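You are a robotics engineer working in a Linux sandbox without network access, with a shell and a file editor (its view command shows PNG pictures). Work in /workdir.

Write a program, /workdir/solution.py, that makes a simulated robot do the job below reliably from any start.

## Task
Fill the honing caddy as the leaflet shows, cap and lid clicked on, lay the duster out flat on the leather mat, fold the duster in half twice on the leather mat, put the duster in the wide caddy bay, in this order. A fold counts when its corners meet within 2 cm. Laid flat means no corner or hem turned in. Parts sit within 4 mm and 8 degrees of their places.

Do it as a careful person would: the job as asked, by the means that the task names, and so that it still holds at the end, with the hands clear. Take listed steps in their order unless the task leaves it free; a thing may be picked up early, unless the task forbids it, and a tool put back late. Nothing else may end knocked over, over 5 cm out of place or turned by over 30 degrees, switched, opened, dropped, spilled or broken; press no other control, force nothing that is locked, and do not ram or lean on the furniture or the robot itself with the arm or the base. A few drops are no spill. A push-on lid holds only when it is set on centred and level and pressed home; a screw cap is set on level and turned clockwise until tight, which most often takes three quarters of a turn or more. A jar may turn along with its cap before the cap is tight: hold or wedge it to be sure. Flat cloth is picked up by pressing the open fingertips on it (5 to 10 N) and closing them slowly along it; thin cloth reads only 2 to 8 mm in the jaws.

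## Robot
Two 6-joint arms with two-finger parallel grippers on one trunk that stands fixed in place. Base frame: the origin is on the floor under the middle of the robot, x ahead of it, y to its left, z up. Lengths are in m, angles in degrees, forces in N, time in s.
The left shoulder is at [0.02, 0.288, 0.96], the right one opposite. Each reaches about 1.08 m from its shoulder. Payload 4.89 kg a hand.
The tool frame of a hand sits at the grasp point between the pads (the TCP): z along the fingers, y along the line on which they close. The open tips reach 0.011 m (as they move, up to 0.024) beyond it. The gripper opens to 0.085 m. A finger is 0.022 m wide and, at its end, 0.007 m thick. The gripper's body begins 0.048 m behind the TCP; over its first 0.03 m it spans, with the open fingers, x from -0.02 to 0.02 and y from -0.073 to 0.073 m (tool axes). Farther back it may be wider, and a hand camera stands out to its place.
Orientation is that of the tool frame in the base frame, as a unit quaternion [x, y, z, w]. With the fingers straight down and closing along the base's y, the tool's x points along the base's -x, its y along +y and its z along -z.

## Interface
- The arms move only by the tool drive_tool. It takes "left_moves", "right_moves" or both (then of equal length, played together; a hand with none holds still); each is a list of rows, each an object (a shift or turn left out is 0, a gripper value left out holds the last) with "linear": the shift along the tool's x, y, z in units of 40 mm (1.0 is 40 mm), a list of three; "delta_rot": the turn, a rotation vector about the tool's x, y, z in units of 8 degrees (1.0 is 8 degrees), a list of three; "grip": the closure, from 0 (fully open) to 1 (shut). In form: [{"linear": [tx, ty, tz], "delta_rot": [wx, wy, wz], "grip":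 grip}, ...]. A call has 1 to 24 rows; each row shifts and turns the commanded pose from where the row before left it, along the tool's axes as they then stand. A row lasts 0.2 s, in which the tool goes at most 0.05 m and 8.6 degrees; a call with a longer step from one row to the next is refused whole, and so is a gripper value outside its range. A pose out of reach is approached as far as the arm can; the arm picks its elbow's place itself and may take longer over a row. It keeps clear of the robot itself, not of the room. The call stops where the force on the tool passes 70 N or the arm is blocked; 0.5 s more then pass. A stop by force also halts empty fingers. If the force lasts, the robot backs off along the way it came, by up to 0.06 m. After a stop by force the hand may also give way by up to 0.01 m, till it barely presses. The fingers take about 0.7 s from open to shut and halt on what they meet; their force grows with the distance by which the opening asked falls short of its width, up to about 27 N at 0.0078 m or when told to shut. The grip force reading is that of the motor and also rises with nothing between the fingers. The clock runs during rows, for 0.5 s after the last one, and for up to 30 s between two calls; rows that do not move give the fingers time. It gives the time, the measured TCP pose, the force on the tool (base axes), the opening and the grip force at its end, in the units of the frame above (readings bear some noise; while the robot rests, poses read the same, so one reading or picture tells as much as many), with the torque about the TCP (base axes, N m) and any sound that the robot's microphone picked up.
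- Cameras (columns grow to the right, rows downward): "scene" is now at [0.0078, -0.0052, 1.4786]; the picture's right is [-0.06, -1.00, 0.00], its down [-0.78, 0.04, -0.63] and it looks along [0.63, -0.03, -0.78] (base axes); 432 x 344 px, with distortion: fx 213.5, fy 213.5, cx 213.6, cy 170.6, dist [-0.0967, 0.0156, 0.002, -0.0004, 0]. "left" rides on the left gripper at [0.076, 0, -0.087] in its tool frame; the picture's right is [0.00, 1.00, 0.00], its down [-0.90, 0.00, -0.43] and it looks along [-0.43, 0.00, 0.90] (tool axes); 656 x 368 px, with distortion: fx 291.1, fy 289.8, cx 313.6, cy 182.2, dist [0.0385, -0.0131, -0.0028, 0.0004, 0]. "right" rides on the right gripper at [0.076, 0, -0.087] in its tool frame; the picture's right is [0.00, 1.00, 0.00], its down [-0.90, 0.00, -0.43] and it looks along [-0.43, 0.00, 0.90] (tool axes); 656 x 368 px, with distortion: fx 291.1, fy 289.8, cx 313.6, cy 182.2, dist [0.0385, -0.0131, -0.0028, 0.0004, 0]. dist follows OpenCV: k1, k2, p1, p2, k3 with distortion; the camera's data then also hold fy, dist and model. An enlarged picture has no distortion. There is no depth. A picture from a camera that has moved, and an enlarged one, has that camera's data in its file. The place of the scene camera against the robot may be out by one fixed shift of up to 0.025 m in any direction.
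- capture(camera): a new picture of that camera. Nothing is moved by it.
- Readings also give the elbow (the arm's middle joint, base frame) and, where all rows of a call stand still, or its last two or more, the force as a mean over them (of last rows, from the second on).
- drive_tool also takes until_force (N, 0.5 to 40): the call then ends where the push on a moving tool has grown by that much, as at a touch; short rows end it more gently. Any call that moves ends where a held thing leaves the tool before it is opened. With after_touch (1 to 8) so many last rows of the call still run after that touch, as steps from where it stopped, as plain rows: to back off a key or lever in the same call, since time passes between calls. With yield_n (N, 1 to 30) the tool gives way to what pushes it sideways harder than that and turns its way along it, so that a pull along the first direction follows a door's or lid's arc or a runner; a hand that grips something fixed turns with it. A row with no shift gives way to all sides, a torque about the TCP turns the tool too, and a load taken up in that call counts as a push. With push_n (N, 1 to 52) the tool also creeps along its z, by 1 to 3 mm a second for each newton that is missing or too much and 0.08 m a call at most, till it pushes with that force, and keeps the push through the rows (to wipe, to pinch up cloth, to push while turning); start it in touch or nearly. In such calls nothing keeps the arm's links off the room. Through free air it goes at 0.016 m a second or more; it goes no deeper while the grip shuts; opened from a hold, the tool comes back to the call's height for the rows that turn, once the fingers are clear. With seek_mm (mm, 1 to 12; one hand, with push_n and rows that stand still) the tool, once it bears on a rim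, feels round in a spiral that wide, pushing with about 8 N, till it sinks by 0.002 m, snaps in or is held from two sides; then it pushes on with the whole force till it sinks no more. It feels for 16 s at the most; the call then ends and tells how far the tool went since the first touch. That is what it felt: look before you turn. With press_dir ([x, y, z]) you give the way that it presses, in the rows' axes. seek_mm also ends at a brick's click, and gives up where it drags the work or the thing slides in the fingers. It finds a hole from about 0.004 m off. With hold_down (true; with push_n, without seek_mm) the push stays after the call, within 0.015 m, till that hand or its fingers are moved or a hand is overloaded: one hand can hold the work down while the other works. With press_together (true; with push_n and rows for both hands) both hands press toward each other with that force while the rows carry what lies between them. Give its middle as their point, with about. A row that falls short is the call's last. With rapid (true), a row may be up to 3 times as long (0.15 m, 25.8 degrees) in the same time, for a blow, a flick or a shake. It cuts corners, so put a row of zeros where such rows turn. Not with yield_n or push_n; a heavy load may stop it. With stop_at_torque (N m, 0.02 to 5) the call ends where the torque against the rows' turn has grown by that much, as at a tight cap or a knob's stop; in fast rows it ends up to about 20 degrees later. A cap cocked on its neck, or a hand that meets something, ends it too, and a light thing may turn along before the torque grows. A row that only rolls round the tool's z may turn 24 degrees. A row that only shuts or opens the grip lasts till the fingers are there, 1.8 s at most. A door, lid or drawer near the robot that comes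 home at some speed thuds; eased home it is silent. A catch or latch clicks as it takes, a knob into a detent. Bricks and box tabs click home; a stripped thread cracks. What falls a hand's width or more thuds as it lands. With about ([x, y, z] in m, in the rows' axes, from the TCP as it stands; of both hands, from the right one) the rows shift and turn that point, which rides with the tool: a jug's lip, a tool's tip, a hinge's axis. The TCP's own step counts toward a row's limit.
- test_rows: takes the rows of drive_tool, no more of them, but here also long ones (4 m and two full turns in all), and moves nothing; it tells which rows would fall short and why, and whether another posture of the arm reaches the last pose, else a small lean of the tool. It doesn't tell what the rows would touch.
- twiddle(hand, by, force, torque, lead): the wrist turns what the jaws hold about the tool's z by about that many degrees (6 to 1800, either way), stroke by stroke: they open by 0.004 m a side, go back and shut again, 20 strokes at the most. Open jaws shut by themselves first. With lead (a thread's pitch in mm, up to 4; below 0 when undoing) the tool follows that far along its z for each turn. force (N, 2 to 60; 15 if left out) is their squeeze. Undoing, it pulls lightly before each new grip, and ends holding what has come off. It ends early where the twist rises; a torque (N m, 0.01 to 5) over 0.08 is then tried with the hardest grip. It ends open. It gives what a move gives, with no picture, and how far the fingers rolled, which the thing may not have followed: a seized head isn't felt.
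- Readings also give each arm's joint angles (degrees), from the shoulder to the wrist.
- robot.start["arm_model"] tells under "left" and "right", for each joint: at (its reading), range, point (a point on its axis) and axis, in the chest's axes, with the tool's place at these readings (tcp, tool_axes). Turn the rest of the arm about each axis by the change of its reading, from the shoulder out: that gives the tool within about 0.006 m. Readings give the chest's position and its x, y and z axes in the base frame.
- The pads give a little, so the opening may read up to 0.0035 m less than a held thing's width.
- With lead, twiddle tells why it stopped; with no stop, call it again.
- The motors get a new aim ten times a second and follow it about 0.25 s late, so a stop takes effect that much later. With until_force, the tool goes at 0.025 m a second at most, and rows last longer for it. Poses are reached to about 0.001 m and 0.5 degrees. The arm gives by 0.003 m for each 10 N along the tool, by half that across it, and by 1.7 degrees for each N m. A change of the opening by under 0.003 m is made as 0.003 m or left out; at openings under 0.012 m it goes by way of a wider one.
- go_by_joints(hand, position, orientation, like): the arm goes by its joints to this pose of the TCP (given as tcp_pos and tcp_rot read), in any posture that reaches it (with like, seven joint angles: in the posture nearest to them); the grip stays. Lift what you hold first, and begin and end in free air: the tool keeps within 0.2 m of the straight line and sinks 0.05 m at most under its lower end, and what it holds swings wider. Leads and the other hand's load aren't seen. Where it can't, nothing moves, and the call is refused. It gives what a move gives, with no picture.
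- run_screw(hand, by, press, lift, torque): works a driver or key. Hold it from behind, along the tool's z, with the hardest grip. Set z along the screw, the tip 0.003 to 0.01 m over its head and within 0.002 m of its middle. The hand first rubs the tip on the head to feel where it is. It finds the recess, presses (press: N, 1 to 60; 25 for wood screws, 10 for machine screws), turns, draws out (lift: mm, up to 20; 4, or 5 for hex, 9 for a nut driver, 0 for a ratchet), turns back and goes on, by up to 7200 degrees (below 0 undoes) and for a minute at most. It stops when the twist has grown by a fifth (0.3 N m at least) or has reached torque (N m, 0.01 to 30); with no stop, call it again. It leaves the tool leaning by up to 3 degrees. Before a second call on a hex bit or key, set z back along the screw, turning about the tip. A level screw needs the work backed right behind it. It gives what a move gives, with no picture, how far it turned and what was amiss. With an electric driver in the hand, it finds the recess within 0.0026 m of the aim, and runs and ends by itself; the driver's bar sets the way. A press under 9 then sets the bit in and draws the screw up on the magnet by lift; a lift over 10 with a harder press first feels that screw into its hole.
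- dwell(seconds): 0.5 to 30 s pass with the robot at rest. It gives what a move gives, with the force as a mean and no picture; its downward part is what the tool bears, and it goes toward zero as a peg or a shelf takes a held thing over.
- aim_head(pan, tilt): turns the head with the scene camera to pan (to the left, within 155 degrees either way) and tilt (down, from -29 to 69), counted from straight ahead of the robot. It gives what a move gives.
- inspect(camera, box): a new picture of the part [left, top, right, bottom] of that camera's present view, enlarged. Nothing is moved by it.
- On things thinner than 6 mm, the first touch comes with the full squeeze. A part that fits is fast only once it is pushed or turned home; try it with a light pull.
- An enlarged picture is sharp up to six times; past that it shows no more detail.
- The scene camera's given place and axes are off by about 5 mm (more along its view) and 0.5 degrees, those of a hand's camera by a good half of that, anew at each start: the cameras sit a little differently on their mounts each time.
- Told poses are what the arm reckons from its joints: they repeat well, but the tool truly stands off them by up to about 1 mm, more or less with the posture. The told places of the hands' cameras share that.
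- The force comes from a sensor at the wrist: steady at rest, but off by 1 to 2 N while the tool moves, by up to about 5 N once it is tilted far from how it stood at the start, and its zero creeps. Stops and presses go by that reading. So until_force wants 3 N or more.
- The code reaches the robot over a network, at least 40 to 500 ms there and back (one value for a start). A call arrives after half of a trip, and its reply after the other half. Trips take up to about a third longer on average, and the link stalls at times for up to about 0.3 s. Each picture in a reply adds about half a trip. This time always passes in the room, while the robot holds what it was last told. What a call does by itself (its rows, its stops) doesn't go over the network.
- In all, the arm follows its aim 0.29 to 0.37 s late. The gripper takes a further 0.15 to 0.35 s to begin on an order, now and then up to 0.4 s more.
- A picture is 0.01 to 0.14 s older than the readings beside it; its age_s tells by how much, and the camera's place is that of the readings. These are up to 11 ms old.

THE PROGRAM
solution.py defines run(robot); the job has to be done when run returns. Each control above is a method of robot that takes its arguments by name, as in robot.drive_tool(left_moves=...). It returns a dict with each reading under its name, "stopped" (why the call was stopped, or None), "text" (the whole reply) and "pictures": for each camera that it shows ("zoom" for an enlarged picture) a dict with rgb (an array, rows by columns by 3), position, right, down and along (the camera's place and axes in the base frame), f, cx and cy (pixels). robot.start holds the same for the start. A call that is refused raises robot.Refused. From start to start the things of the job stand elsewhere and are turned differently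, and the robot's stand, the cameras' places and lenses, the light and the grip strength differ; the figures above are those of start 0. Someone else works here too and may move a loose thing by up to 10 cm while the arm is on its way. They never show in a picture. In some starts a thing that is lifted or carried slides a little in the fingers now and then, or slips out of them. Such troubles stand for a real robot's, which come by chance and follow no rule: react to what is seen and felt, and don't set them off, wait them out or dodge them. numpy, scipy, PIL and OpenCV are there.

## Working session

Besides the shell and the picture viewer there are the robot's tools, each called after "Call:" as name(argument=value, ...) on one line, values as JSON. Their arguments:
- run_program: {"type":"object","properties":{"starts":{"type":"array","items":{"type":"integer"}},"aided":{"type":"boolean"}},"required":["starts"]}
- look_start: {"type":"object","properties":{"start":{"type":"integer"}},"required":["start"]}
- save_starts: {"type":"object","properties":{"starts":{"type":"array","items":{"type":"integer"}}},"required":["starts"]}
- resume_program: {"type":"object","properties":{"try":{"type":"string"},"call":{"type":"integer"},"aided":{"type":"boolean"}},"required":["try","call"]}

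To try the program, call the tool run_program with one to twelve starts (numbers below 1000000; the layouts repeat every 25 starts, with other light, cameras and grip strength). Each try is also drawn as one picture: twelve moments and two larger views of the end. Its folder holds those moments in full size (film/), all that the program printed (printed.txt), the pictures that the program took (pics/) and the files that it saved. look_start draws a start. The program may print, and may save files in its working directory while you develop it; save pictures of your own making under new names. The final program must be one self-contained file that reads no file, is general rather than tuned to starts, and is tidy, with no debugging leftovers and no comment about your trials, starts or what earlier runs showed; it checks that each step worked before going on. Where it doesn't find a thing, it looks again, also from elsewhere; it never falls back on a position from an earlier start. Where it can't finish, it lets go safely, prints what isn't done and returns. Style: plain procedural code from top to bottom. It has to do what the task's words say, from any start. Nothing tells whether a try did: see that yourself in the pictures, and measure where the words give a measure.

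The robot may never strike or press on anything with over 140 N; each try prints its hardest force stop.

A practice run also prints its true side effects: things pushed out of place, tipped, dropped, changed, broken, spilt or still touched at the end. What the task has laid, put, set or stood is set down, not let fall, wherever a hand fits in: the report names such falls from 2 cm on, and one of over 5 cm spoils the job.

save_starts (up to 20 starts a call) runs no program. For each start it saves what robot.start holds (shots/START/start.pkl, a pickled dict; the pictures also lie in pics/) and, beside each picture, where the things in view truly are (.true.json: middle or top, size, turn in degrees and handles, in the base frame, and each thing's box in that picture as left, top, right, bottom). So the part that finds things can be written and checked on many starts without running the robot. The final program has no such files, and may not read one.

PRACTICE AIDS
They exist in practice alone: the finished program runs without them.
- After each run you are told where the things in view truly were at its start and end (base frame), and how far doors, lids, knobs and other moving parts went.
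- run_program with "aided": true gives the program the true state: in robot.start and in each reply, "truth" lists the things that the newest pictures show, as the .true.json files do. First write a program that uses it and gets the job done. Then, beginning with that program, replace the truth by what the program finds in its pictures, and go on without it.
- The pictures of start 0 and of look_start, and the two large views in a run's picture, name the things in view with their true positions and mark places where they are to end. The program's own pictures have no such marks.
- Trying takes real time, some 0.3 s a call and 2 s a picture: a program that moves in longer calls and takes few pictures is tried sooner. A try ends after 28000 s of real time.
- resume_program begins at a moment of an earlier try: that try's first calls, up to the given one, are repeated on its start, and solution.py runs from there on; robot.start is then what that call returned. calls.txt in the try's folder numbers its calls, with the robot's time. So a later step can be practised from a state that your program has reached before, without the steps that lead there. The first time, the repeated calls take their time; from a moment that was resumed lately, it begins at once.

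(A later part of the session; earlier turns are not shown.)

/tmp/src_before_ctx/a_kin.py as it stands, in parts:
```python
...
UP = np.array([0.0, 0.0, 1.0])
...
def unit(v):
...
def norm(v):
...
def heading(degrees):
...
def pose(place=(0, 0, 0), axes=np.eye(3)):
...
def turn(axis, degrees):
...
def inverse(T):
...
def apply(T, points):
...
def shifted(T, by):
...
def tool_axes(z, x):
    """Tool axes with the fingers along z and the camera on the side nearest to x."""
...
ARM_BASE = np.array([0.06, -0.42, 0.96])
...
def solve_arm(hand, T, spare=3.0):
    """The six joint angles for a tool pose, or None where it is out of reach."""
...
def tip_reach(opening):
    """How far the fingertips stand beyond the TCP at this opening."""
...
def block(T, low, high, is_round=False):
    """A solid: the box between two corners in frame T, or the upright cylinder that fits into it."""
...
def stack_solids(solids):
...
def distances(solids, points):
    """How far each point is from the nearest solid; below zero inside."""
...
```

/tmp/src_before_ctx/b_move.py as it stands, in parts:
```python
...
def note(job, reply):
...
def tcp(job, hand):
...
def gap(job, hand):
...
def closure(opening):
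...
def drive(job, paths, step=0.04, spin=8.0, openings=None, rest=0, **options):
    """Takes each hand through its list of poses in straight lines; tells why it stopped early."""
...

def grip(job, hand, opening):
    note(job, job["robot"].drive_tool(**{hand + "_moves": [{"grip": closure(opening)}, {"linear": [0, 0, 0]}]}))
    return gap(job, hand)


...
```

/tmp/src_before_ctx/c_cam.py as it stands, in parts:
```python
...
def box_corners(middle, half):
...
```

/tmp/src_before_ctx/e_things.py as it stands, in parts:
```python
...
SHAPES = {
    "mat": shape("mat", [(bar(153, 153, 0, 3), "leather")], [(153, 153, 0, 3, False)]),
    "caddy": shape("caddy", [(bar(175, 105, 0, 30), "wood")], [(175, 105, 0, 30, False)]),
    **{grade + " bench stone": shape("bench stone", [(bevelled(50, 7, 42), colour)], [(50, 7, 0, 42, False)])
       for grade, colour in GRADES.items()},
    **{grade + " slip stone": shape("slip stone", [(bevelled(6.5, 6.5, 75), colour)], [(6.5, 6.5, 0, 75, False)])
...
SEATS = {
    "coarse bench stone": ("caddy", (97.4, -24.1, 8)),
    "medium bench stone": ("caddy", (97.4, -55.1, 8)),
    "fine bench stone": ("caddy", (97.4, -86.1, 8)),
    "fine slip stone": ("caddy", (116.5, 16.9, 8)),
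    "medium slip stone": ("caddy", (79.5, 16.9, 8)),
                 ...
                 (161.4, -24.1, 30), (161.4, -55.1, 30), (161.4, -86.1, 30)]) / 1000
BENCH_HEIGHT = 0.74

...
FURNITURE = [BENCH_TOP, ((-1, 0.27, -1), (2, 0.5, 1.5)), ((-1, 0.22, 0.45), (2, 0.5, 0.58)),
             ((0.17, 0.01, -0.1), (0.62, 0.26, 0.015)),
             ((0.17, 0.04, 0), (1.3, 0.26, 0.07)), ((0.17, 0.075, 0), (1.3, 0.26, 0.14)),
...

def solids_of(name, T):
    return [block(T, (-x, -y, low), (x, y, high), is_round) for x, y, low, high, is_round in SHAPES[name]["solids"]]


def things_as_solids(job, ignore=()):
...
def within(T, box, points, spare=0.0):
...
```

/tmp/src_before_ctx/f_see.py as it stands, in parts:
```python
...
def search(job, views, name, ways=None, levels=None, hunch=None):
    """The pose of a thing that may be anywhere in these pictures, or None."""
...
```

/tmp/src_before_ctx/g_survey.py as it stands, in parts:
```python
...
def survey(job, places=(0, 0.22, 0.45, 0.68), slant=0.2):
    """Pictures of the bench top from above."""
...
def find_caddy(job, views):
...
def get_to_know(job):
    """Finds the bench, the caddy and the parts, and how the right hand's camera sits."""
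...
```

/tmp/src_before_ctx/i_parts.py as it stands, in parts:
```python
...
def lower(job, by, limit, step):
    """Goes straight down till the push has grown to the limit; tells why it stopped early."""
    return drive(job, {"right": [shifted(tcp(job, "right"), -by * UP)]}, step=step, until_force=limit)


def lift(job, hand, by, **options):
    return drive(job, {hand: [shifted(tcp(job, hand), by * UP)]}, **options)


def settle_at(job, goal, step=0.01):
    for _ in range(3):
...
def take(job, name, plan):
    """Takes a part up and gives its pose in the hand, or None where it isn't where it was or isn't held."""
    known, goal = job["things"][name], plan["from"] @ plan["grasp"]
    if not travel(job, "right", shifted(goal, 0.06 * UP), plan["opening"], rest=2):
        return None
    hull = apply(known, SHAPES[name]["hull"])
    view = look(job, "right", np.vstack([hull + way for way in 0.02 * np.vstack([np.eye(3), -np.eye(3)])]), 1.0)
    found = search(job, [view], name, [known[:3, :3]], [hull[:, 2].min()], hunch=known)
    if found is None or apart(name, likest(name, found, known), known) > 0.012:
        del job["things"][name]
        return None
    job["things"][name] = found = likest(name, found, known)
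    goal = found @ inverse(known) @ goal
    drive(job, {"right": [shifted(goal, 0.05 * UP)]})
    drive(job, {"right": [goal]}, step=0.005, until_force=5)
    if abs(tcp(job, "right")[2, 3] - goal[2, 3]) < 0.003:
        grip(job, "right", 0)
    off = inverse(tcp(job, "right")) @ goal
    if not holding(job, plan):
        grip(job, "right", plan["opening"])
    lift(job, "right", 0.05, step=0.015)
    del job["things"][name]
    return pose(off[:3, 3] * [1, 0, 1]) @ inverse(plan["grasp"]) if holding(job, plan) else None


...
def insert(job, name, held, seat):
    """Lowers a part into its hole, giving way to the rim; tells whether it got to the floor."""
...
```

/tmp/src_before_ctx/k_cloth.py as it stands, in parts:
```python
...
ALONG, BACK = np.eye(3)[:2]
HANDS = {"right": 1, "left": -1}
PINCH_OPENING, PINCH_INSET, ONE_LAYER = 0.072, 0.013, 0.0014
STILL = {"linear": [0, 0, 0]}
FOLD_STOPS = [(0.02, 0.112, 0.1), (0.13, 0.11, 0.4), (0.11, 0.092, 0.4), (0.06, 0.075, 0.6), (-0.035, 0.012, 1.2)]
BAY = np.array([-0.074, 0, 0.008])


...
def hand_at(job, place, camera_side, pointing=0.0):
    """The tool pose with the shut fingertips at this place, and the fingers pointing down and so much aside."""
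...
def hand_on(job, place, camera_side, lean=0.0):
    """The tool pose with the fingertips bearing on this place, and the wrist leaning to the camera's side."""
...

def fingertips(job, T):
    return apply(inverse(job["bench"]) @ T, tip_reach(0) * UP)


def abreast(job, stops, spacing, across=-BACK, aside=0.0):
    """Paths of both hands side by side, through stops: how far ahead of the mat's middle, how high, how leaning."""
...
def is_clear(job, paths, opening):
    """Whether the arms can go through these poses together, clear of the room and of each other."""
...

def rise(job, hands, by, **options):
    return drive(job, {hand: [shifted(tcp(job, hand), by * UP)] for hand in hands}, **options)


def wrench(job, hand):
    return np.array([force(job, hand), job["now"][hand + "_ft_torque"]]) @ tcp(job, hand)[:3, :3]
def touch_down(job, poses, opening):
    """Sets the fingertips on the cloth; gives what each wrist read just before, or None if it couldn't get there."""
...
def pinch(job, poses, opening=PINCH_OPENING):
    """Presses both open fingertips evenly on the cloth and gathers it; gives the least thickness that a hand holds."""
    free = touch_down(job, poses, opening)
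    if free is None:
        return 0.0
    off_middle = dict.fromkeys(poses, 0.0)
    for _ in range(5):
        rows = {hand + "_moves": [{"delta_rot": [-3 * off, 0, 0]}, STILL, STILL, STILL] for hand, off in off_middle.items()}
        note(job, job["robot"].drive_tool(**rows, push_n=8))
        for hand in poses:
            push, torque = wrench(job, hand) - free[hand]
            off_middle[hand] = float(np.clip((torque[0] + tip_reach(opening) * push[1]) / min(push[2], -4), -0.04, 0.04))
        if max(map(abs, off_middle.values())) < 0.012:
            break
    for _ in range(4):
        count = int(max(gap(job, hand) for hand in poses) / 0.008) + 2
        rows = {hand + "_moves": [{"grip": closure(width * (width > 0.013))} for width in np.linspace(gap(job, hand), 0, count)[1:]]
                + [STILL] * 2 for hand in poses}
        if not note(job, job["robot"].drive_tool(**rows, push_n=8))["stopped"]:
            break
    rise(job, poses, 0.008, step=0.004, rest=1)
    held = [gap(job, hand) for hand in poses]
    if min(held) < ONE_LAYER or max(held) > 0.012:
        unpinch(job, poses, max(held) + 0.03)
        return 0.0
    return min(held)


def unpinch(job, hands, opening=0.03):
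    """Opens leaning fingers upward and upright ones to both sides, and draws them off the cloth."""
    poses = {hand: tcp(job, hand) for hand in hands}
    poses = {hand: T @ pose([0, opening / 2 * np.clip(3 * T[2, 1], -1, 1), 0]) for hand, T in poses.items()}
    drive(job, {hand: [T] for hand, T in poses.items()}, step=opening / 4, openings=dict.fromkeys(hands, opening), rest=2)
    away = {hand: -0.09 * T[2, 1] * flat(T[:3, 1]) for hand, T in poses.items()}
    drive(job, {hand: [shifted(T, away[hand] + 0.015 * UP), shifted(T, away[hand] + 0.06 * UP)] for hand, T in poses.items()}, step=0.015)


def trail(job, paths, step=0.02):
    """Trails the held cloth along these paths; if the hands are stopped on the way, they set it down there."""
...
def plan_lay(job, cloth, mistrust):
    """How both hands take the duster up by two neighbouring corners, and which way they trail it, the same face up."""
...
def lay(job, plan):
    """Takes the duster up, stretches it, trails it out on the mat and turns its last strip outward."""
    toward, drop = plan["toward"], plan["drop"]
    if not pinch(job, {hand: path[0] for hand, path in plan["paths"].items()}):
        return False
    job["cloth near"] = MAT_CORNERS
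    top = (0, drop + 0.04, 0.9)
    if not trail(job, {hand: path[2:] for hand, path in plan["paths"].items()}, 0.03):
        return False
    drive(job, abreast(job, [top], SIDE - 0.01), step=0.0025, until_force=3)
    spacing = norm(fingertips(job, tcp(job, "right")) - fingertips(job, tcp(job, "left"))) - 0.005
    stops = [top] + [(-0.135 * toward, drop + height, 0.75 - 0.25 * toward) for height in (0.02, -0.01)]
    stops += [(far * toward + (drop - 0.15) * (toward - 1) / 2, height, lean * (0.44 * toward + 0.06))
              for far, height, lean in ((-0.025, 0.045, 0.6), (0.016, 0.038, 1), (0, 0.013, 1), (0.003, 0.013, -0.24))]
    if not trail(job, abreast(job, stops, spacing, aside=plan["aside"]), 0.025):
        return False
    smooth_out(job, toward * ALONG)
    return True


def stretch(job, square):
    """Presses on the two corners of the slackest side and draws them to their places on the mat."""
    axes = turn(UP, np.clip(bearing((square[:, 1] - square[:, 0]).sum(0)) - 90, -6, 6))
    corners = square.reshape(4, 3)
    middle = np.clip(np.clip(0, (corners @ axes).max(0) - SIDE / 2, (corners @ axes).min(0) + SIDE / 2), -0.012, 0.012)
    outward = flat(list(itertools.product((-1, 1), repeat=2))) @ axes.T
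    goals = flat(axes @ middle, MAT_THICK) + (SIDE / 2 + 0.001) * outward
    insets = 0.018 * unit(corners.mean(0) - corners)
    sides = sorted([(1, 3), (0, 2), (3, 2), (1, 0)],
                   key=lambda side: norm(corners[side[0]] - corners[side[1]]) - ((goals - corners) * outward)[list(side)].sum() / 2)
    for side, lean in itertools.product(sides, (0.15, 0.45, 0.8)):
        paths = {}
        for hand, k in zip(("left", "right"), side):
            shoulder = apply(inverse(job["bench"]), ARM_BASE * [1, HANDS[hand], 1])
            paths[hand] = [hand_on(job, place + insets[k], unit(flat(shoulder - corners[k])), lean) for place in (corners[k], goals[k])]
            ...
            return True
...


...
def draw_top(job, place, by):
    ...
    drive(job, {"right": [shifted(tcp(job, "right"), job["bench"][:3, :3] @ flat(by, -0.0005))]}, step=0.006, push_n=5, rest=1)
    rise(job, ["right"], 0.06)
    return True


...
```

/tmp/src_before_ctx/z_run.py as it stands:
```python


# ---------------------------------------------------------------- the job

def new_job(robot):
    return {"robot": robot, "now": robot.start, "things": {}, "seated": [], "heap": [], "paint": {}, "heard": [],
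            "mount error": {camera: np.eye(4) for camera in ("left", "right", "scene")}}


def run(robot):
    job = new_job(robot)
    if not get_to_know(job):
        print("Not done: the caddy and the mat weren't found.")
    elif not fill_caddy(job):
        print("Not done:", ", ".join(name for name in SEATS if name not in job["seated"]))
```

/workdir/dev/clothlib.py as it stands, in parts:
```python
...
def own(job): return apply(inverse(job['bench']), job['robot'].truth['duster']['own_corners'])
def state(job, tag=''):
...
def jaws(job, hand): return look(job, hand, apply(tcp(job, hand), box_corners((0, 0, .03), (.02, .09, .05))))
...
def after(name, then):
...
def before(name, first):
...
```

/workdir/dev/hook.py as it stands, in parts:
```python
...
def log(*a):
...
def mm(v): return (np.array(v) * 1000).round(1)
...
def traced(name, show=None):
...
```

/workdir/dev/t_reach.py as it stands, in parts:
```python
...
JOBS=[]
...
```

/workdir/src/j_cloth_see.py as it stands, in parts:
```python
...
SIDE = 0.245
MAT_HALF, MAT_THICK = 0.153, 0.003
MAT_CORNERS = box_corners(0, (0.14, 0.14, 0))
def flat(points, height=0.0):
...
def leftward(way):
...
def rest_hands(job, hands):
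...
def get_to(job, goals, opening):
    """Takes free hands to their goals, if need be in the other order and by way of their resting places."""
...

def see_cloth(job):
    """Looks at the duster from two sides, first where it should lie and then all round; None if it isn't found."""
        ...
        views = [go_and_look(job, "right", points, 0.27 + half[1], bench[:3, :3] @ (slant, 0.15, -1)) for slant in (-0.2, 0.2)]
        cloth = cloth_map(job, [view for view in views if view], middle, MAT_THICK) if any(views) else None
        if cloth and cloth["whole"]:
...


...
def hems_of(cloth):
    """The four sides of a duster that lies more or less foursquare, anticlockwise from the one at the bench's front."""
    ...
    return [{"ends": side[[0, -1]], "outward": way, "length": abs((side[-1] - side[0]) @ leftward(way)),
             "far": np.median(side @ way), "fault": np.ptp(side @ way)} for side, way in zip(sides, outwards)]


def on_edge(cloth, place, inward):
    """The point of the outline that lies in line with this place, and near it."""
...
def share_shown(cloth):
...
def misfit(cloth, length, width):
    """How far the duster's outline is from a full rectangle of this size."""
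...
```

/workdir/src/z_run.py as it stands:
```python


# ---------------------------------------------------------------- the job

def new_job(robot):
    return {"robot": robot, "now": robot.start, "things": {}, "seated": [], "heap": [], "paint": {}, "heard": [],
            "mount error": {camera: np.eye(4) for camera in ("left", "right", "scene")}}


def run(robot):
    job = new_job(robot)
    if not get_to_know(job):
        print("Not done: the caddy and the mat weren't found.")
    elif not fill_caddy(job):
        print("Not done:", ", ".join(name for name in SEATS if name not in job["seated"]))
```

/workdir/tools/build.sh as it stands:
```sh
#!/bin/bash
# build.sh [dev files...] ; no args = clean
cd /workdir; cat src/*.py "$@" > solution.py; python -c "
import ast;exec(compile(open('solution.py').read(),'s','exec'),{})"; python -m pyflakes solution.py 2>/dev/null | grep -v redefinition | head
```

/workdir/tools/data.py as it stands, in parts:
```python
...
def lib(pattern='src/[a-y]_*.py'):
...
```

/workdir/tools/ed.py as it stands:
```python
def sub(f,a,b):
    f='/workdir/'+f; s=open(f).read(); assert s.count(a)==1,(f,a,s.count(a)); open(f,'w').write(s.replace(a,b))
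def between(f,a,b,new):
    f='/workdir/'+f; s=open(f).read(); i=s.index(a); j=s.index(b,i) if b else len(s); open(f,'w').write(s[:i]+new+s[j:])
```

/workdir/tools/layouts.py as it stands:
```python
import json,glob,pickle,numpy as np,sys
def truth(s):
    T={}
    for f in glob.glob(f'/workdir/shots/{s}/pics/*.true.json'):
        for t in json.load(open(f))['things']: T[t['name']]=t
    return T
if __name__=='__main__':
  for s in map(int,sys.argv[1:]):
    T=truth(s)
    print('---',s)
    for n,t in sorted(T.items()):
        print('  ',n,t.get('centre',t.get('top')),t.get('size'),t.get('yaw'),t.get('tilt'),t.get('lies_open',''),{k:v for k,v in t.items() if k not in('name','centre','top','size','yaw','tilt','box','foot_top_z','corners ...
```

```bash
cd /workdir && python - <<'E'
import sys; sys.path.insert(0,'tools')
from ed import *
K='src/k_cloth.py'
sub(K,'PINCH_OPENING, PINCH_INSET, ONE_LAYER = 0.072, 0.013, 0.0014','PINCH_OPENING, PINCH_INSET, ROLL_OPENING, ROLL_DEPTH, TWO_PLIES = 0.072, 0.013, 0.046, 0.016, 0.0014')
sub(K,'min(held) < ONE_LAYER','min(held) < TWO_PLIES')
sub(K,'BAY = np.array([-0.074, 0, 0.008])\n','''DRAW_ROOM = (0.25, 0.165, 0.185, 0.205)
BAY, BAY_HALF = np.array([-0.074, 0, 0.008]), np.array([0.092, 0.095, 0])

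# What the duster is to become, step by step: the length, width and height of its outline then, and the slack allowed.
STAGES = [("laid flat", SIDE, SIDE, 0.003, 0.01), ("folded once", SIDE / 2, SIDE, 0.005, 0.011),
          ("folded twice", 0.124, 0.124, 0.008, 0.014), ("put in the bay", 0.124, 0.124, 0.013, 0.018)]
''')
sub(K,'''def fingertips(job, T):''','''def hand_under(job, place, way, lean, opening, roll=0.0):
    """The tool pose with the tip of the lower finger at this place, and the fingers leaning to point this way."""
    axes = tool_axes(lean * way - UP, -leftward(way)) @ turn(UP, roll)
    return job["bench"] @ pose(place, axes) @ pose([0, -opening / 2, -tip_reach(opening)])


def to_shoulder(job, hand, place):
    return unit(flat(apply(inverse(job["bench"]), ARM_BASE * [1, HANDS[hand], 1]) - place))


def fingertips(job, T):''')
sub(K,'''def rise(job, hands, by, **options):
    return drive(job, {hand: [shifted(tcp(job, hand), by * UP)] for hand in hands}, **options)


''','')
sub('src/b_move.py','def grip(job','''def rise(job, hands, by, **options):
    return drive(job, {hand: [shifted(tcp(job, hand), by * UP)] for hand in hands}, **options)


def grip(job''')
sub(K,'''def unpinch(job''','''def roll_up(job, hand, place, inward, least):
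    """Rolls all plies of a folded edge up into the jaws; tells whether they hold at least this thickness."""
    if not touch_down(job, {hand: hand_on(job, place, -HANDS[hand] * leftward(inward))}, ROLL_OPENING):
        return False
    step = (0.1 * job["bench"][:3, :3] @ inward @ tcp(job, hand)[:3, :3]).tolist()
    rows = [{"linear": step, "grip": closure(width)} for width in np.minimum(np.linspace(0.078, 0.014, 9), ROLL_OPENING)]
    note(job, job["robot"].drive_tool(**{hand + "_moves": [STILL] * 2 + rows + [STILL]}, push_n=6))
    rise(job, [hand], 0.005)
    if grip(job, hand, 0.0) < least:
        unpinch(job, [hand])
        return False
    return True


def unpinch(job''')
sub(K,'((-0.025, 0.045, 0.6), (0.016, 0.038, 1), (0, 0.013, 1), (0.003, 0.013, -0.24))','((-0.005, 0.045, 0.6), (0.038, 0.038, 1), (0.022, 0.013, 1), (0.025, 0.013, -0.24))')
sub(K,'aside=plan["aside"]), 0.025)','aside=plan["aside"] - 0.015), 0.025)')
between(K,'def stretch(job',None,'''def plan_draw(job, cloth, past):
    """How both hands draw the duster by a straight hem, so that what is slack or tucked under behind it comes out."""
    hems, options = hems_of(cloth), []
    for k, hem in enumerate(hems):
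        way = heading(90 * k - 90)
        lack = max(hems[k - 2]["fault"], *(SIDE - 0.003 - hems[k - flank]["length"] for flank in (1, 3)))
        here = np.mean(hem["ends"] @ way)
        far = SIDE / 2 if lack < 0.009 else 0.143 if here + 2 * lack < 0.148 else min(here + 2 * lack + 0.025, DRAW_ROOM[k])
        far = max(far, np.max(hem["ends"] @ way) + 0.004)
        gain = min(lack, (far - here) / 2) + 0.3 * (SIDE / 2 - here) - 0.5 * hem["fault"] - 0.005 * past.count(k)
        if hem["fault"] < 0.013 and hem["length"] > 0.19 and far < DRAW_ROOM[k] + 0.001 and past.count(k) < 2:
            options.append((gain, k, way, far))
    for (gain, k, way, far), lean in itertools.product(sorted(options, key=lambda option: -option[0]), (0.15, 0.45, 0.8, 1.2)):
        ends, along = hems[k]["ends"], leftward(way)
        run, aside = far - np.mean(ends @ way), np.mean(ends @ along)
        middle = far * way + (aside - np.clip(aside, -run / 8, run / 8)) * along
        paths = {}
        for hand, end in zip(HANDS, np.argsort(ends @ (BACK - ALONG))):
            inset, camera_side = 0.02 * unit(hems[k - 2]["ends"][end] - ends[end]), to_shoulder(job, hand, ends[end])
            goal = middle + (end - 0.5) * min(SIDE + 0.002, hems[k]["length"] + 0.015) * along
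            paths[hand] = [shifted(hand_on(job, place - 0.008 * way, camera_side, lean), job["bench"][:3, :3] @ (0.008 * way))
                           for place in np.linspace(ends[end], goal, int(run / 0.008) + 3) + inset]
        if gain > 0 and is_clear(job, {hand: [path[0], path[-1]] for hand, path in paths.items()}, 0.0):
            return {"hem": k, "paths": paths}
    return None


def draw(job, paths):
    """Presses the shut fingertips on the cloth and draws it along."""
    if touch_down(job, {hand: path[0] for hand, path in paths.items()}, 0.0):
        sunk = {hand: (tcp(job, hand)[2, 3] - path[0][2, 3] - 0.0005) * UP for hand, path in paths.items()}
        drive(job, {hand: [shifted(T, sunk[hand]) for T in path[1:]] for hand, path in paths.items()}, step=0.012, push_n=6, rest=1)
        rise(job, paths, 0.06, step=0.02)


def fetch_back(job, cloth, chance):
    """Pinches the duster wherever the right hand gets at it, and trails it onto the mat."""
    depth = ndimage.distance_transform_edt(cloth["area"])
    places = cloth["origin"] + flat(np.argwhere(depth > min(25, 0.8 * depth.max()))[:, ::-1]) / 1000
    away = -to_shoulder(job, "right", places.mean(0))
    for height, place in itertools.product((0, BAY[2], SHAPES["caddy"]["height"]), chance.choice(places, 40)):
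        camera_side = heading(chance.uniform(0, 360))
        path = [shifted(hand_on(job, place, camera_side, 0.3 * (camera_side @ away < -0.7)), height * UP)]
        path += [hand_at(job, stop, camera_side, 0.6 * away) for stop in (flat(place, 0.28), (0.05, 0, 0.28), (0.05, 0, 0.15), (-0.05, 0, 0.025))]
        if is_clear(job, {"right": path}, PINCH_OPENING):
            if pinch(job, {"right": path[0]}) and trail(job, {"right": path[1:]}, 0.03):
                unpinch(job, ["right"])
                job["cloth near"] = MAT_CORNERS
            return


def flatten(job, cloth, chance):
    """One step toward a flat duster: a draw if it lies nearly open, or else a new lay."""
    plan = share_shown(cloth) > 0.72 and len(job["hems drawn"]) < 5 and plan_draw(job, cloth, job["hems drawn"])
    if plan:
        job["hems drawn"].append(plan["hem"])
        draw(job, plan["paths"])
        job["cloth near"] = np.vstack([cloth["rim"], *(fingertips(job, path[-1]) for path in plan["paths"].values())])
        return
    toward = job["laid toward"]
    front = np.max(toward * cloth["rim"][:, 0])
    plan = plan_lay(job, cloth, lambda tip: (toward * tip[0] > front - 0.07) + chance.uniform(0, min(job["lays"] / 5, 1.5)))
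    job.update({"hems drawn": [], "lays": job["lays"] + 1, "laid toward": plan["toward"] if plan and lay(job, plan) else 0})
    if not plan:
        fetch_back(job, cloth, chance)


def fold_once(job, cloth):
    """Pinches up the middle line at both side hems and lays the two halves down on one another."""
    right, left = (on_edge(cloth, hem["ends"].mean(0), hem["outward"]) for hem in hems_of(cloth)[::2])
    across, spacing = unit(right - left), norm(right - left) - 2 * PINCH_INSET
    if pinch(job, {hand: hand_on(job, (left + right + side * spacing * across) / 2, side * across) for hand, side in HANDS.items()}):
        rise(job, HANDS, 0.07, step=0.015)
        if trail(job, abreast(job, FOLD_STOPS, spacing - 0.002), 0.015):
            unpinch(job, HANDS)


def carry_over(job, fold, inward, ahead):
    """Paths on which both hands turn the near end of the halved duster over, about this point on its folded edge."""
    paths = {"left": [], "right": []}
    for angle, slack, right_lean, left_lean in ((25, 0.002, 0.8, 1.6), (45, 0.004, 0.4, 2.2), (70, 0.006, 0.3, 2.5), (90, 0.006, 0.3, 2.5),
                                                (110, 0.006, 0.3, 2.2), (135, 0.005, 0.3, 2), (155, 0.003, 0.3, 1.6), (173, 0, 0.3, 1.2)):
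        spoke, short = turn(-inward, angle) @ -ahead, np.interp(angle, (110, 155), (0, 0.009))
        paths["left"].append(hand_under(job, fold + (0.101 - slack) * spoke + ROLL_DEPTH * inward, inward, left_lean, 0, 180 - angle))
        place = fold + (0.09 - slack - short) * spoke + 0.096 * inward - 0.008 * unit(right_lean * ahead - UP)
        paths["right"].append(hand_under(job, place, ahead, right_lean, 0.003))
    return paths


def fold_again(job, cloth):
    """The left hand lifts the near end by its fold, the right one slides in under it to the hems, and both turn it over."""
    spine = hems_of(cloth)[3]
    inward, ahead = -spine["outward"], leftward(-spine["outward"])
    corner = on_edge(cloth, spine["ends"][1] + 0.02 * ahead, inward) - 0.02 * ahead
    corner = flat(on_edge(cloth, corner + 0.04 * inward, ahead) - 0.04 * inward, MAT_THICK)
    frame = pose(corner, np.column_stack([inward, ahead, UP]))

    def left(*place, lean=1.2):
        return hand_under(job, apply(frame, place), inward, lean, 0, 180)

    def right(*place, opening=0.04, roll=0):
        return hand_under(job, apply(frame, place), ahead, 1.2, opening, roll)

    if not (get_to(job, {"right": right(0.06, -0.08, 0.04)}, 0.04) and roll_up(job, "left", corner + 0.02 * ahead, inward, TWO_PLIES)
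            and trail(job, {"left": [left(0.018, 0.02, 0.012, lean=0.8), left(0.026, 0.026, 0.045)]}, 0.01)):
        return
    drive(job, {"right": [right(0.038, far, 0.013, roll=35) for far in (-0.02, 0.022)]}, step=0.012, rest=1)
    if not trail(job, {"right": [right(0.07, 0.024, 0.009, roll=10), right(0.096, 0.024, 0.008)],
                       "left": [left(0.022, 0.024, 0.035), left(ROLL_DEPTH, 0.02, 0.012)]}, 0.008):
        return
    drive(job, {"right": [right(0.096, 0.024, 0.009, opening=0.003)]}, step=0.006, openings={"right": 0}, rest=3)
    if min(gap(job, hand) for hand in HANDS) < TWO_PLIES:
        unpinch(job, HANDS)
    elif trail(job, carry_over(job, corner + 0.121 * ahead, inward, ahead), 0.012):
        T, way = tcp(job, "right"), job["bench"][:3, :3] @ ahead
        drive(job, {"right": [shifted(T, 0.022 * way + 0.002 * UP)]}, step=0.006, openings={"right": 0.045}, rest=1)
        drive(job, {"right": [shifted(T, 0.05 * way + height * UP) for height in (0.004, 0.04)]}, step=0.008, rest=1)
        unpinch(job, ["left"])


def plan_stow(job, held, inward):
    """The path on which the right hand lifts the folded duster over all that stands in the way and lays it in the bay."""
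    caddy = inverse(job["bench"]) @ job["things"]["caddy"]
    bay, back = apply(caddy, BAY), caddy[:3, 1] * np.sign(caddy[1, 1])
    way_there, solids = apply(job["bench"], flat(np.linspace(held, bay, 20))), stack_solids(things_as_solids(job, ["caddy", "mat"]))
    top = 0.16 if distances(solids, way_there + 0.04 * UP).min() > 0.08 else 0.25
    stops = [(held + far * inward, inward, height, lean) for far, height, lean in ((0, 0.03, 0.2), (0.01, 0.09, 0.1), (0.015, top, 0))]
    stops += [(bay + far * back, back, height, lean) for far, height, lean in (
        (0.02, top, 0), (0.062, 0.13, 0), (0.04, 0.1, 0.1), (-0.005, 0.075, 0.3), (-0.032, 0.045, 0.45), (-0.038, 0.021, 0.55))]
    for least in (0, 0.2, 0.4, 0.6, 0.8):
        path = [hand_at(job, flat(place, height), -leftward(way), max(lean, least) * way) for place, way, height, lean in stops]
        if is_clear(job, {"right": path}, 0.0):
            return path
    return None


def stow(job, cloth):
    """Takes the folded duster by its last fold and lays it in the caddy's wide bay."""
    spine = hems_of(cloth)[0]
    inward = -spine["outward"]
    middle = on_edge(cloth, spine["ends"].mean(0), inward)
    find_caddy(job, survey(job, [apply(inverse(job["bench"]), job["things"]["caddy"][:3, 3])[0]]))
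    path = plan_stow(job, middle + ROLL_DEPTH * inward, inward)
    if path and roll_up(job, "right", middle, inward, 2.3 * TWO_PLIES) and trail(job, {"right": path}, 0.015):
        unpinch(job, ["right"])
        job["cloth near"] = apply(inverse(job["bench"]) @ job["things"]["caddy"], box_corners(BAY, BAY_HALF))


def has_become(job, cloth, stage):
    """Whether the duster has the outline of this stage, on the mat or, at last, in the bay."""
    _, length, width, _, slack = STAGES[stage]
    if stage < len(STAGES) - 1:
        in_place = np.abs(cloth["rim"][:, :2]).max() < MAT_HALF
    else:
        in_place = within(job["things"]["caddy"], (BAY - BAY_HALF, BAY + BAY_HALF), apply(job["bench"], cloth["rim"])).all()
    return in_place and misfit(cloth, length, width) < slack


def tend_duster(job):
    """Takes the duster through its stages, looking after each move and starting anew after a mishap; gives how many it passed."""
    chance, done = np.random.default_rng(0), 0
    job.update({"hems drawn": [], "lays": 0, "laid toward": 0})
    for _ in range(MOVES):
        cloth = see_cloth(job, STAGES[done][3])
        if cloth is None:
            break
        done = next((stage + 1 for stage in (done, max(done - 1, 0)) if has_become(job, cloth, stage)), 0)
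        if done == len(STAGES):
            break
        if done:
            (fold_once, fold_again, stow)[done - 1](job, cloth)
        else:
            flatten(job, cloth, chance)
    return done


MOVES = 22
''')
J='src/j_cloth_see.py'
sub(J,'def see_cloth(job):','def see_cloth(job, level):')
sub(J,'middle, MAT_THICK) if any','middle, level) if any')
sub(J,'''             "far": np.median(side @ way), "fault"''','''             "fault"''')
E='src/e_things.py'
sub(E,'''def solids_of(name, T):
''','''def solids_of(name, T):
    if name == "caddy":
        return [block(T, low, high) for low, high in CADDY_BLOCKS]
''')
sub(E,'BENCH_HEIGHT = 0.74','''CADDY_BLOCKS = np.array([((-175, -105, 0), (175, 105, 8)), ((18, -105, 0), (175, 105, 30)), ((-175, -105, 0), (-166, 105, 30)),
                         ((-175, -105, 0), (175, -95, 30)), ((-175, 95, 0), (175, 105, 30))]) / 1000
BENCH_HEIGHT = 0.74''')
I='src/i_parts.py'
sub(I,'''def lift(job, hand, by, **options):
    return drive(job, {hand: [shifted(tcp(job, hand), by * UP)]}, **options)


''','')
s=open(I).read().replace('lift(job, "right",','rise(job, ["right"],').replace('return drive(job, {"right": [shifted(tcp(job, "right"), -by * UP)]}, step=step, until_force=limit)','return rise(job, ["right"], -by, step=step, until_force=limit)'); open(I,'w').write(s)
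E
grep -A1 -B1 "CLOTH shut" runs/049_start6/log.txt | cut -c1-200
cat > dev/t_r5.py <<'E'
exec(open('/workdir/dev/t_reach.py').read().split("if __name__")[0])
def fake(lo,hi):
    A=np.zeros((560,560),bool); A[280+lo[1]:280+hi[1],280+lo[0]:280+hi[0]]=1
    rim=cv2.findContours(A.astype(np.uint8),0,1)[0][0][:,0]; o=np.array([-.28,-.28,.003])
    return {'origin':o,'area':A,'rim':o+flat(rim)/1000}
for name,c,past in (('-v',fake((-122,-137),(122,70)),[1,1,2,2,3,3]),('+u',fake((-100,-137),(100,107)),[0,0,2,2,3,3]),('+v',fake((-97,-100),(147,107)),[1,1,0,0,3,3]),('-u',fake((-97,-137),(100,107)),[1,1,2,2,0,0])):
    R=[plan_draw(j,c,past) for j in JOBS]
    print(name,[r and round(np.tan(np.arccos(-r['paths']['left'][0][2,2])),2) for r in R], [(h,(1000*fingertips(JOBS[0],p[0])).round(),(1000*fingertips(JOBS[0],p[-1])).round()) for h,p in R[0]['paths'].items()] if R[0] else '')
R=[plan_stow(j,np.array([.01,.016,0]),BACK) for j in JOBS]; print([r and (round(np.tan(np.arccos(-r[2][2,2].clip(-1,1))),1),round(r[2][2,3]-.74,2)) for r in R])
print(turn(-ALONG,25)@-BACK)
E
python dev/t_r5.py | sed 's/np.float64//g;s/array//g'
```

```text
#20 . 358.5 {} r6 [697.7 -50.2 768.5] F[-0.2 -0.5  0.6] g2.1 
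#21 CLOTH shut [[56,-117,30],[58,-114,26],[54,123,7],[55,122,8]] sides [  6 238   2 240] 0.49 top 27.0 real 152
#22 . 363.2 {} l16 [708.1 103.  847.7] F[ 1.2 -2.6  2.2] g2.1 r16 [774.3  24.8 859.5] F[-2.8  0.4 -0.7] g2.1 
-v [(0.15), (0.15), (0.15), (0.15), (0.15), (0.15), (0.15), (0.15), (0.15), (0.15), (0.15), (0.15), (0.15), (0.15), (0.15), (0.15), (0.15), (0.15), (0.15), (0.15), (0.15), (0.15), (0.15), (0.15), (0.15)] [('right', ([ 109., -114.,    5.]), ([ 111., -211.,    2.])), ('left', ([ -96., -123.,    5.]), ([ -97., -220.,    2.]))]
+u [None, None, None, None, None, None, None, None, None, None, None, None, None, None, None, None, None, None, None, None, None, None, None, None, None] 
+v [None, None, None, None, None, None, None, None, None, None, None, None, None, None, None, None, None, None, None, None, None, None, None, None, None] 
-u [(0.15), (0.15), (0.15), (0.15), (0.15), (0.15), (0.15), (0.15), (0.15), (0.15), (0.15), (0.15), (0.15), (0.15), (0.15), (0.15), (0.15), (0.15), (0.15), (0.15), (0.15), (0.15), (0.15), (0.15), (0.15)] [('right', ([ -85., -111.,    5.]), ([-193.,  -99.,    2.])), ('left', ([-75.,  96.,   5.]), ([-183.,  111.,    2.]))]
[((0.0), (0.18)), ((0.0), (0.18)), ((0.2), (0.27)), ((0.2), (0.18)), ((0.0), (0.18)), ((0.2), (0.18)), ((0.0), (0.18)), ((0.0), (0.18)), ((0.0), (0.18)), ((0.2), (0.18)), ((0.2), (0.18)), ((0.0), (0.18)), ((0.0), (0.18)), ((0.0), (0.18)), ((0.0), (0.18)), ((0.0), (0.18)), ((0.0), (0.18)), ((0.0), (0.18)), ((0.0), (0.18)), ((0.0), (0.18)), ((0.2), (0.18)), ((0.2), (0.18)), ((0.0), (0.18)), ((0.0), (0.18)), ((0.2), (0.18))]
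[ 0.    -0.906  0.423]
```

```bash
cd /workdir && cat > dev/t_r6.py <<'E'
exec(open('/workdir/dev/t_reach.py').read().split("if __name__")[0])
for hand,p in (('right',(.15,-.12)),('right',(.135,-.12)),('left',(.15,.1)),('left',(.135,.1)),('left',(-.11,.17)),('right',(.11,.11)),('right',(.11,.14)),('right',(.11,.17)),('right',(.135,.14)),('right',(.135,.17)),('right',(.09,.17))):
    p=flat(p); out=[]
    for lean in (.15,.45,.8,1.2):
        out.append([ (sum(solve_arm(hand,hand_on(j,p,turn(UP,sw)@to_shoulder(j,hand,p),lean),5) is not None for j in JOBS),sum(is_clear(j,{hand:[hand_on(j,p,turn(UP,sw)@to_shoulder(j,hand,p),lean)]},0.) for j in JOBS)) for sw in (0,-30,30)])
    print(hand,p[:2],str(out).replace(' ',''))
print(to_shoulder(JOBS[0],'left',0),to_shoulder(JOBS[0],'right',0))
E
python dev/t_r6.py
```

```text
right [ 0.15 -0.12] [[(25,25),(25,24),(25,25)],[(25,25),(25,25),(25,25)],[(25,25),(25,25),(25,25)],[(25,25),(25,25),(25,19)]]
right [ 0.135 -0.12 ] [[(25,25),(25,25),(25,25)],[(25,25),(25,25),(25,25)],[(25,25),(25,25),(25,25)],[(25,25),(25,25),(25,22)]]
left [0.15 0.1 ] [[(24,0),(24,0),(24,0)],[(25,0),(25,0),(25,0)],[(25,0),(25,0),(25,1)],[(25,25),(25,22),(25,18)]]
left [0.135 0.1  ] [[(25,0),(25,0),(25,0)],[(25,25),(25,24),(25,22)],[(25,25),(25,24),(25,25)],[(25,25),(25,23),(25,25)]]
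left [-0.11  0.17] [[(25,24),(25,22),(25,25)],[(25,25),(25,24),(25,25)],[(25,25),(25,25),(25,25)],[(25,25),(25,25),(25,25)]]
right [0.11 0.11] [[(13,0),(13,13),(13,0)],[(25,3),(18,18),(22,0)],[(25,25),(25,25),(25,0)],[(25,25),(25,25),(25,0)]]
right [0.11 0.14] [[(13,0),(13,13),(13,0)],[(18,3),(17,17),(17,0)],[(25,24),(25,25),(25,0)],[(25,24),(25,25),(25,0)]]
right [0.11 0.17] [[(1,0),(1,1),(1,0)],[(17,2),(13,13),(13,0)],[(18,17),(18,18),(18,0)],[(25,24),(18,18),(18,0)]]
right [0.135 0.14 ] [[(13,0),(12,0),(12,0)],[(18,0),(17,0),(17,0)],[(25,0),(18,18),(25,0)],[(25,0),(25,25),(25,0)]]
right [0.135 0.17 ] [[(1,0),(1,0),(1,0)],[(13,0),(13,0),(13,0)],[(18,0),(17,17),(18,0)],[(25,0),(18,18),(18,0)]]
right [0.09 0.17] [[(1,1),(1,1),(1,1)],[(17,17),(13,13),(13,2)],[(18,17),(18,18),(18,1)],[(25,24),(18,18),(18,0)]]
[-0.961 -0.275  0.   ] [-0.071 -0.997  0.   ]
```

```bash
cd /workdir && python - <<'E'
import sys; sys.path.insert(0,'/workdir/tools')
from layouts import truth
from data import *
globals().update(lib())
print(list(truth(0)))
for s in (0,1,2,7,13):
    T=truth(s); B=pose(np.array(T['leather mat']['top'])-.003*UP,turn(UP,-45))
    for n,t in T.items():
        if 'leaf' in n: print(s,n,{k:v for k,v in t.items() if k not in('box','name')},apply(inverse(B),t.get('centre',t.get('top'))).round(3))
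P={}
for s in range(25):
    T=truth(s); B=pose(np.array(T['leather mat']['top'])-.003*UP,turn(UP,-45))
    for n,t in T.items():
        if 'centre' in t:
            p=apply(inverse(B),t['centre'])
            if p[0]>.12 and p[1]>-.01: print(s,n,p.round(3))
E
grep -n "pot" runs/023_start26/log.txt | head -5 | cut -c1-200; python tools/pic.py 2 368 023_start26 survey >/dev/null; python - <<'E'
import cv2
im=cv2.imread('/workdir/pics/m1.png'); cv2.imwrite('/workdir/pics/m1.png',im[:368])
E
```

```text
['honing caddy', 'coarse bench stone', 'coarse slip stone', 'medium bench stone', 'medium slip stone', 'fine bench stone', 'fine slip stone', 'brass wire brush', 'honing oil bottle', 'polishing paste pot', 'nozzle cap', 'paste pot lid', 'duster', 'leather mat', 'wide caddy bay']
1 polishing paste pot [ 0.588 -0.006  0.024]
13 polishing paste pot [0.653 0.002 0.024]
14 polishing paste pot [ 0.631 -0.005  0.024]
16 honing oil bottle [0.6   0.001 0.05 ]
23 polishing paste pot [0.655 0.006 0.024]
27:#17  < find_parts missing ['pot'] (10s cpu)
50:#32  < find_parts missing ['pot'] (5s cpu)
73:#47  < find_parts missing ['pot'] (5s cpu)
97:#58  < find_parts missing ['pot'] (14s cpu)
186:#110 > fetch_early pot
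```

View /workdir/pics/m1.png

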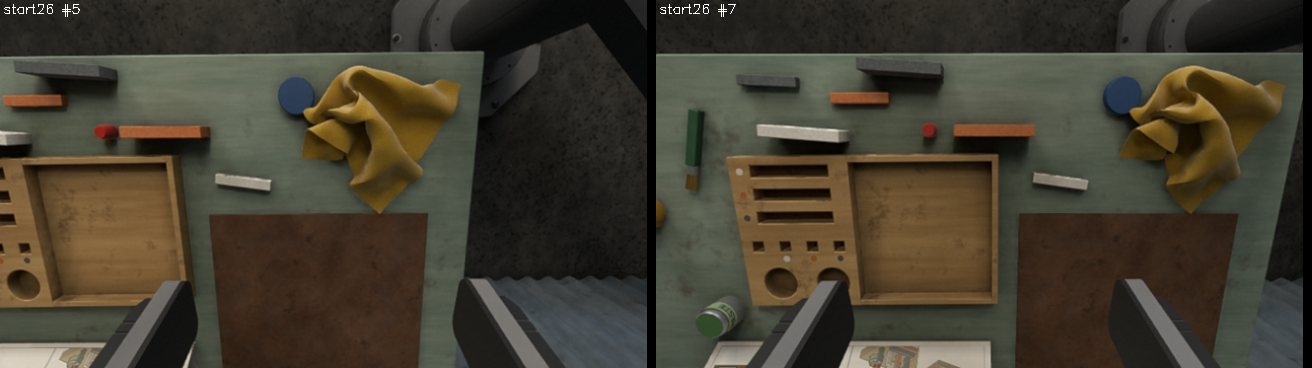

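```bash
cd /workdir && python - <<'E'
import sys; sys.path.insert(0,'tools')
from ed import *
E='src/e_things.py'; K='src/k_cloth.py'
s=open(E).read().replace('((0.17, 0.01, -0.1)','((0.188, 0.028, -0.1)').replace('((0.17, 0.','((0.188, 0.'); open(E,'w').write(s)
sub(K,'DRAW_ROOM = (0.25, 0.165, 0.185, 0.205)','DRAW_ROOM = (0.25, 0.165, 0.18, 0.205)')
between(K,'        far = max(far, np.max(hem','def draw(job','''        for far in {max(far, np.max(hem["ends"] @ way) + 0.004), min(far, 0.157)}:
            gain = min(lack, (far - here) / 2) + 0.3 * (SIDE / 2 - here) - 0.5 * hem["fault"] - 0.005 * past.count(k)
            if gain > 0 and hem["fault"] < 0.013 and hem["length"] > 0.19 and here < far <= DRAW_ROOM[k] and past.count(k) < 2:
                options.append((-gain, k, far))
    for (_, k, far), lean, swing in itertools.product(sorted(options), (0.15, 0.45, 0.8, 1.2), (0, -30)):
        ends, way, along = hems[k]["ends"], heading(90 * k - 90), heading(90 * k)
        run, aside = far - np.mean(ends @ way), np.mean(ends @ along)
        middle = far * way + (aside - np.clip(aside, -run / 8, run / 8)) * along
        paths = {}
        for hand, end in zip(HANDS, np.argsort(ends @ (BACK - ALONG))):
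            inset, camera_side = 0.02 * unit(hems[k - 2]["ends"][end] - ends[end]), turn(UP, swing) @ to_shoulder(job, hand, ends[end])
            goal = middle + (end - 0.5) * min(SIDE + 0.002, hems[k]["length"] + 0.015) * along
            paths[hand] = [shifted(hand_on(job, place - 0.008 * way, camera_side, lean), job["bench"][:3, :3] @ (0.008 * way))
                           for place in np.linspace(ends[end], goal, int(run / 0.008) + 3) + inset]
        if is_clear(job, {hand: [path[0], path[-1]] for hand, path in paths.items()}, 0.0):
            return {"hem": k, "paths": paths}
    return None


''')
E
sed -i 's/round(np.tan(np.arccos(-r\[.paths.\]\[.left.\]\[0\]\[2,2\])),2)/"%.1f:%d"%(np.tan(np.arccos(-r["paths"]["left"][0][2,2])),1000*np.abs(fingertips(j,r["paths"]["right"][-1])).max())/; s/ for r in R\], \[(h/ for r,j in zip(R,JOBS)], [(h/' dev/t_r5.py; python dev/t_r5.py | sed "s/np.float64//g;s/array//g;s/'//g" | sed -n 2,3p
```

```text
+u [0.5:154, 0.5:155, 0.5:154, 0.5:154, 0.5:154, 0.5:154, 0.5:155, 0.5:154, 0.5:154, 0.5:154, 0.5:154, 0.5:154, 0.5:154, 0.4:155, 0.5:154, 0.5:154, 0.5:154, 0.5:154, 0.5:154, 0.5:154, 0.5:154, 0.5:154, 0.5:154, 0.5:154, 0.5:154] [(right, ([  89., -112.,    8.]), ([ 155., -106.,    8.])), (left, ([96., 94.,  8.]), ([162., 104.,   8.]))]
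+v [0.5:174, 0.5:176, 0.8:173, 1.2:173, 0.5:174, 1.2:173, 0.8:175, 0.5:174, 0.5:174, 1.2:173, 1.2:173, 0.5:174, 0.5:174, 0.4:176, 0.5:174, 0.5:174, 0.5:174, 0.8:175, 0.8:175, 0.5:174, 1.2:173, 1.2:173, 0.8:175, 0.5:174, 1.2:173] [(right, ([138., 100.,   8.]), ([130., 174.,   5.])), (left, ([-72.,  93.,   8.]), ([-83., 167.,   5.]))]
```

```bash
cd /workdir && python - <<'E'
import sys; sys.path.insert(0,'tools')
from ed import *
between('dev/clothlib.py',"after('see_cloth'",None,'''def pairs(job):
    if 'duster' not in job['robot'].truth: return ''
    c = own(job); return 'XY %s 3D %d' % (mm([norm((c[a] - c[b])[:2]) for a, b in ((0, 1), (1, 2), (2, 3), (3, 0), (0, 2), (1, 3))]).round().astype(int), 1000 * spatial.distance.pdist(c).max())
after('see_cloth', lambda r, job, *a: (state(job, 'seen'), log('SEEN', 'area %.2f %s' % (share_shown(r), ' '.join('%d/%d' % (1000 * h['length'], 1000 * h['fault']) for h in hems_of(r))) if r else 'NOT SEEN', pairs(job))))
after('pinch', lambda r, job, poses, *a: log('PINCH', mm(r), *['%s %.1f' % (h[0], 1000 * gap(job, h)) for h in poses]))
after('plan_lay', lambda r, job, *a: log('PLAN', r and ('%+d' % r['toward'], r['drop'], {h: mm(fingertips(job, p[0])).round().tolist() for h, p in r['paths'].items()})))
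after('plan_draw', lambda r, job, *a: log('DRAW', r and ('-v', '+u', '+v', '-u')[r['hem']] + '%d' % (1000 * norm(r['paths']['left'][0][:3, 3] - r['paths']['left'][-1][:3, 3]))))
after('has_become', lambda r, job, cloth, stage: r and log('STAGE', STAGES[stage][0]))
before('smooth_out', lambda job, *a: (jaws(job, 'right'), state(job, 'down')))
before('unpinch', lambda job, *a: (jaws(job, 'right'), state(job, 'down')))
for _n in ('lay', 'fold_once', 'fold_again', 'fetch_back', 'roll_up'): traced(_n)
''')
between('src/z_run.py','def run(',None,'''def run(robot):
    job = new_job(robot)
    if not get_to_know(job):
        print("Not done: anything, as the caddy and the mat weren't found.")
        return
    done = tend_duster(job) if fill_caddy(job) else 0
    rest_hands(job, 2 * [*HANDS])
    undone = [name + " in its place" for name in SEATS if name not in job["seated"]] + ["duster " + stage[0] for stage in STAGES[done:]]
    print("Not done: " + ", ".join(undone) + "." if undone else "Done.")
''')
E
cat > dev/full.py <<'E'
_fill = fill_caddy
def fill_caddy(job):
    r = _fill(job); log('CADDY', r, 'real', round(time.time() - _t0)); return True
E
cat > tools/cl.py <<'E'
import sys,re,glob
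# cl.py RUN [-v] : one line per start with the cloth's actions and results
for f in sorted(glob.glob('/workdir/runs/%s*/log.txt'%sys.argv[1])):
    out=[]
    for l in open(f):
        n=l.split()[0] if l.strip() else ''
        if 'CADDY' in l: out.append(l.split('CADDY')[1].strip())
        elif 'PLAN' in l: out.append('L'+(l.split("'")[1] if "'" in l else 'None'))
        elif 'DRAW' in l and 'None' not in l: out.append('D'+l.split()[-1])
        elif 'STAGE' in l: out.append('*'+l.split()[-1].upper()+n+' '+last)
        elif 'SEEN' in l:
            last=re.sub(' +',' ',l.split('SEEN ')[1].strip()[5:]); w=last.split()
            out.append('(%s %s)'%(n,last) if out and out[-1][0]=='>' else '(%s)'%(' '.join([n]+w[:5]) if '-v' in sys.argv else w[0][1:] if w[0][0]=='0' else w[0]))
        elif re.search('> (fold|stow|fetch_back)',l): out.append('>'+l.split()[-1])
        elif 'PINCH 0.0' in l or 'roll_up False' in l: out.append('miss')
        elif 'left the tool' in l and out: out.append('slip')
        elif 'Traceback' in l: out.append('CRASH')
    s=' '.join(out); s=re.sub(r'\([^()]*\) \*','*',s)
    print(f.split('/')[-2][9:],s)
E
tools/build.sh dev/hook.py dev/clothlib.py dev/full.py
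```

```text
(no output)
```

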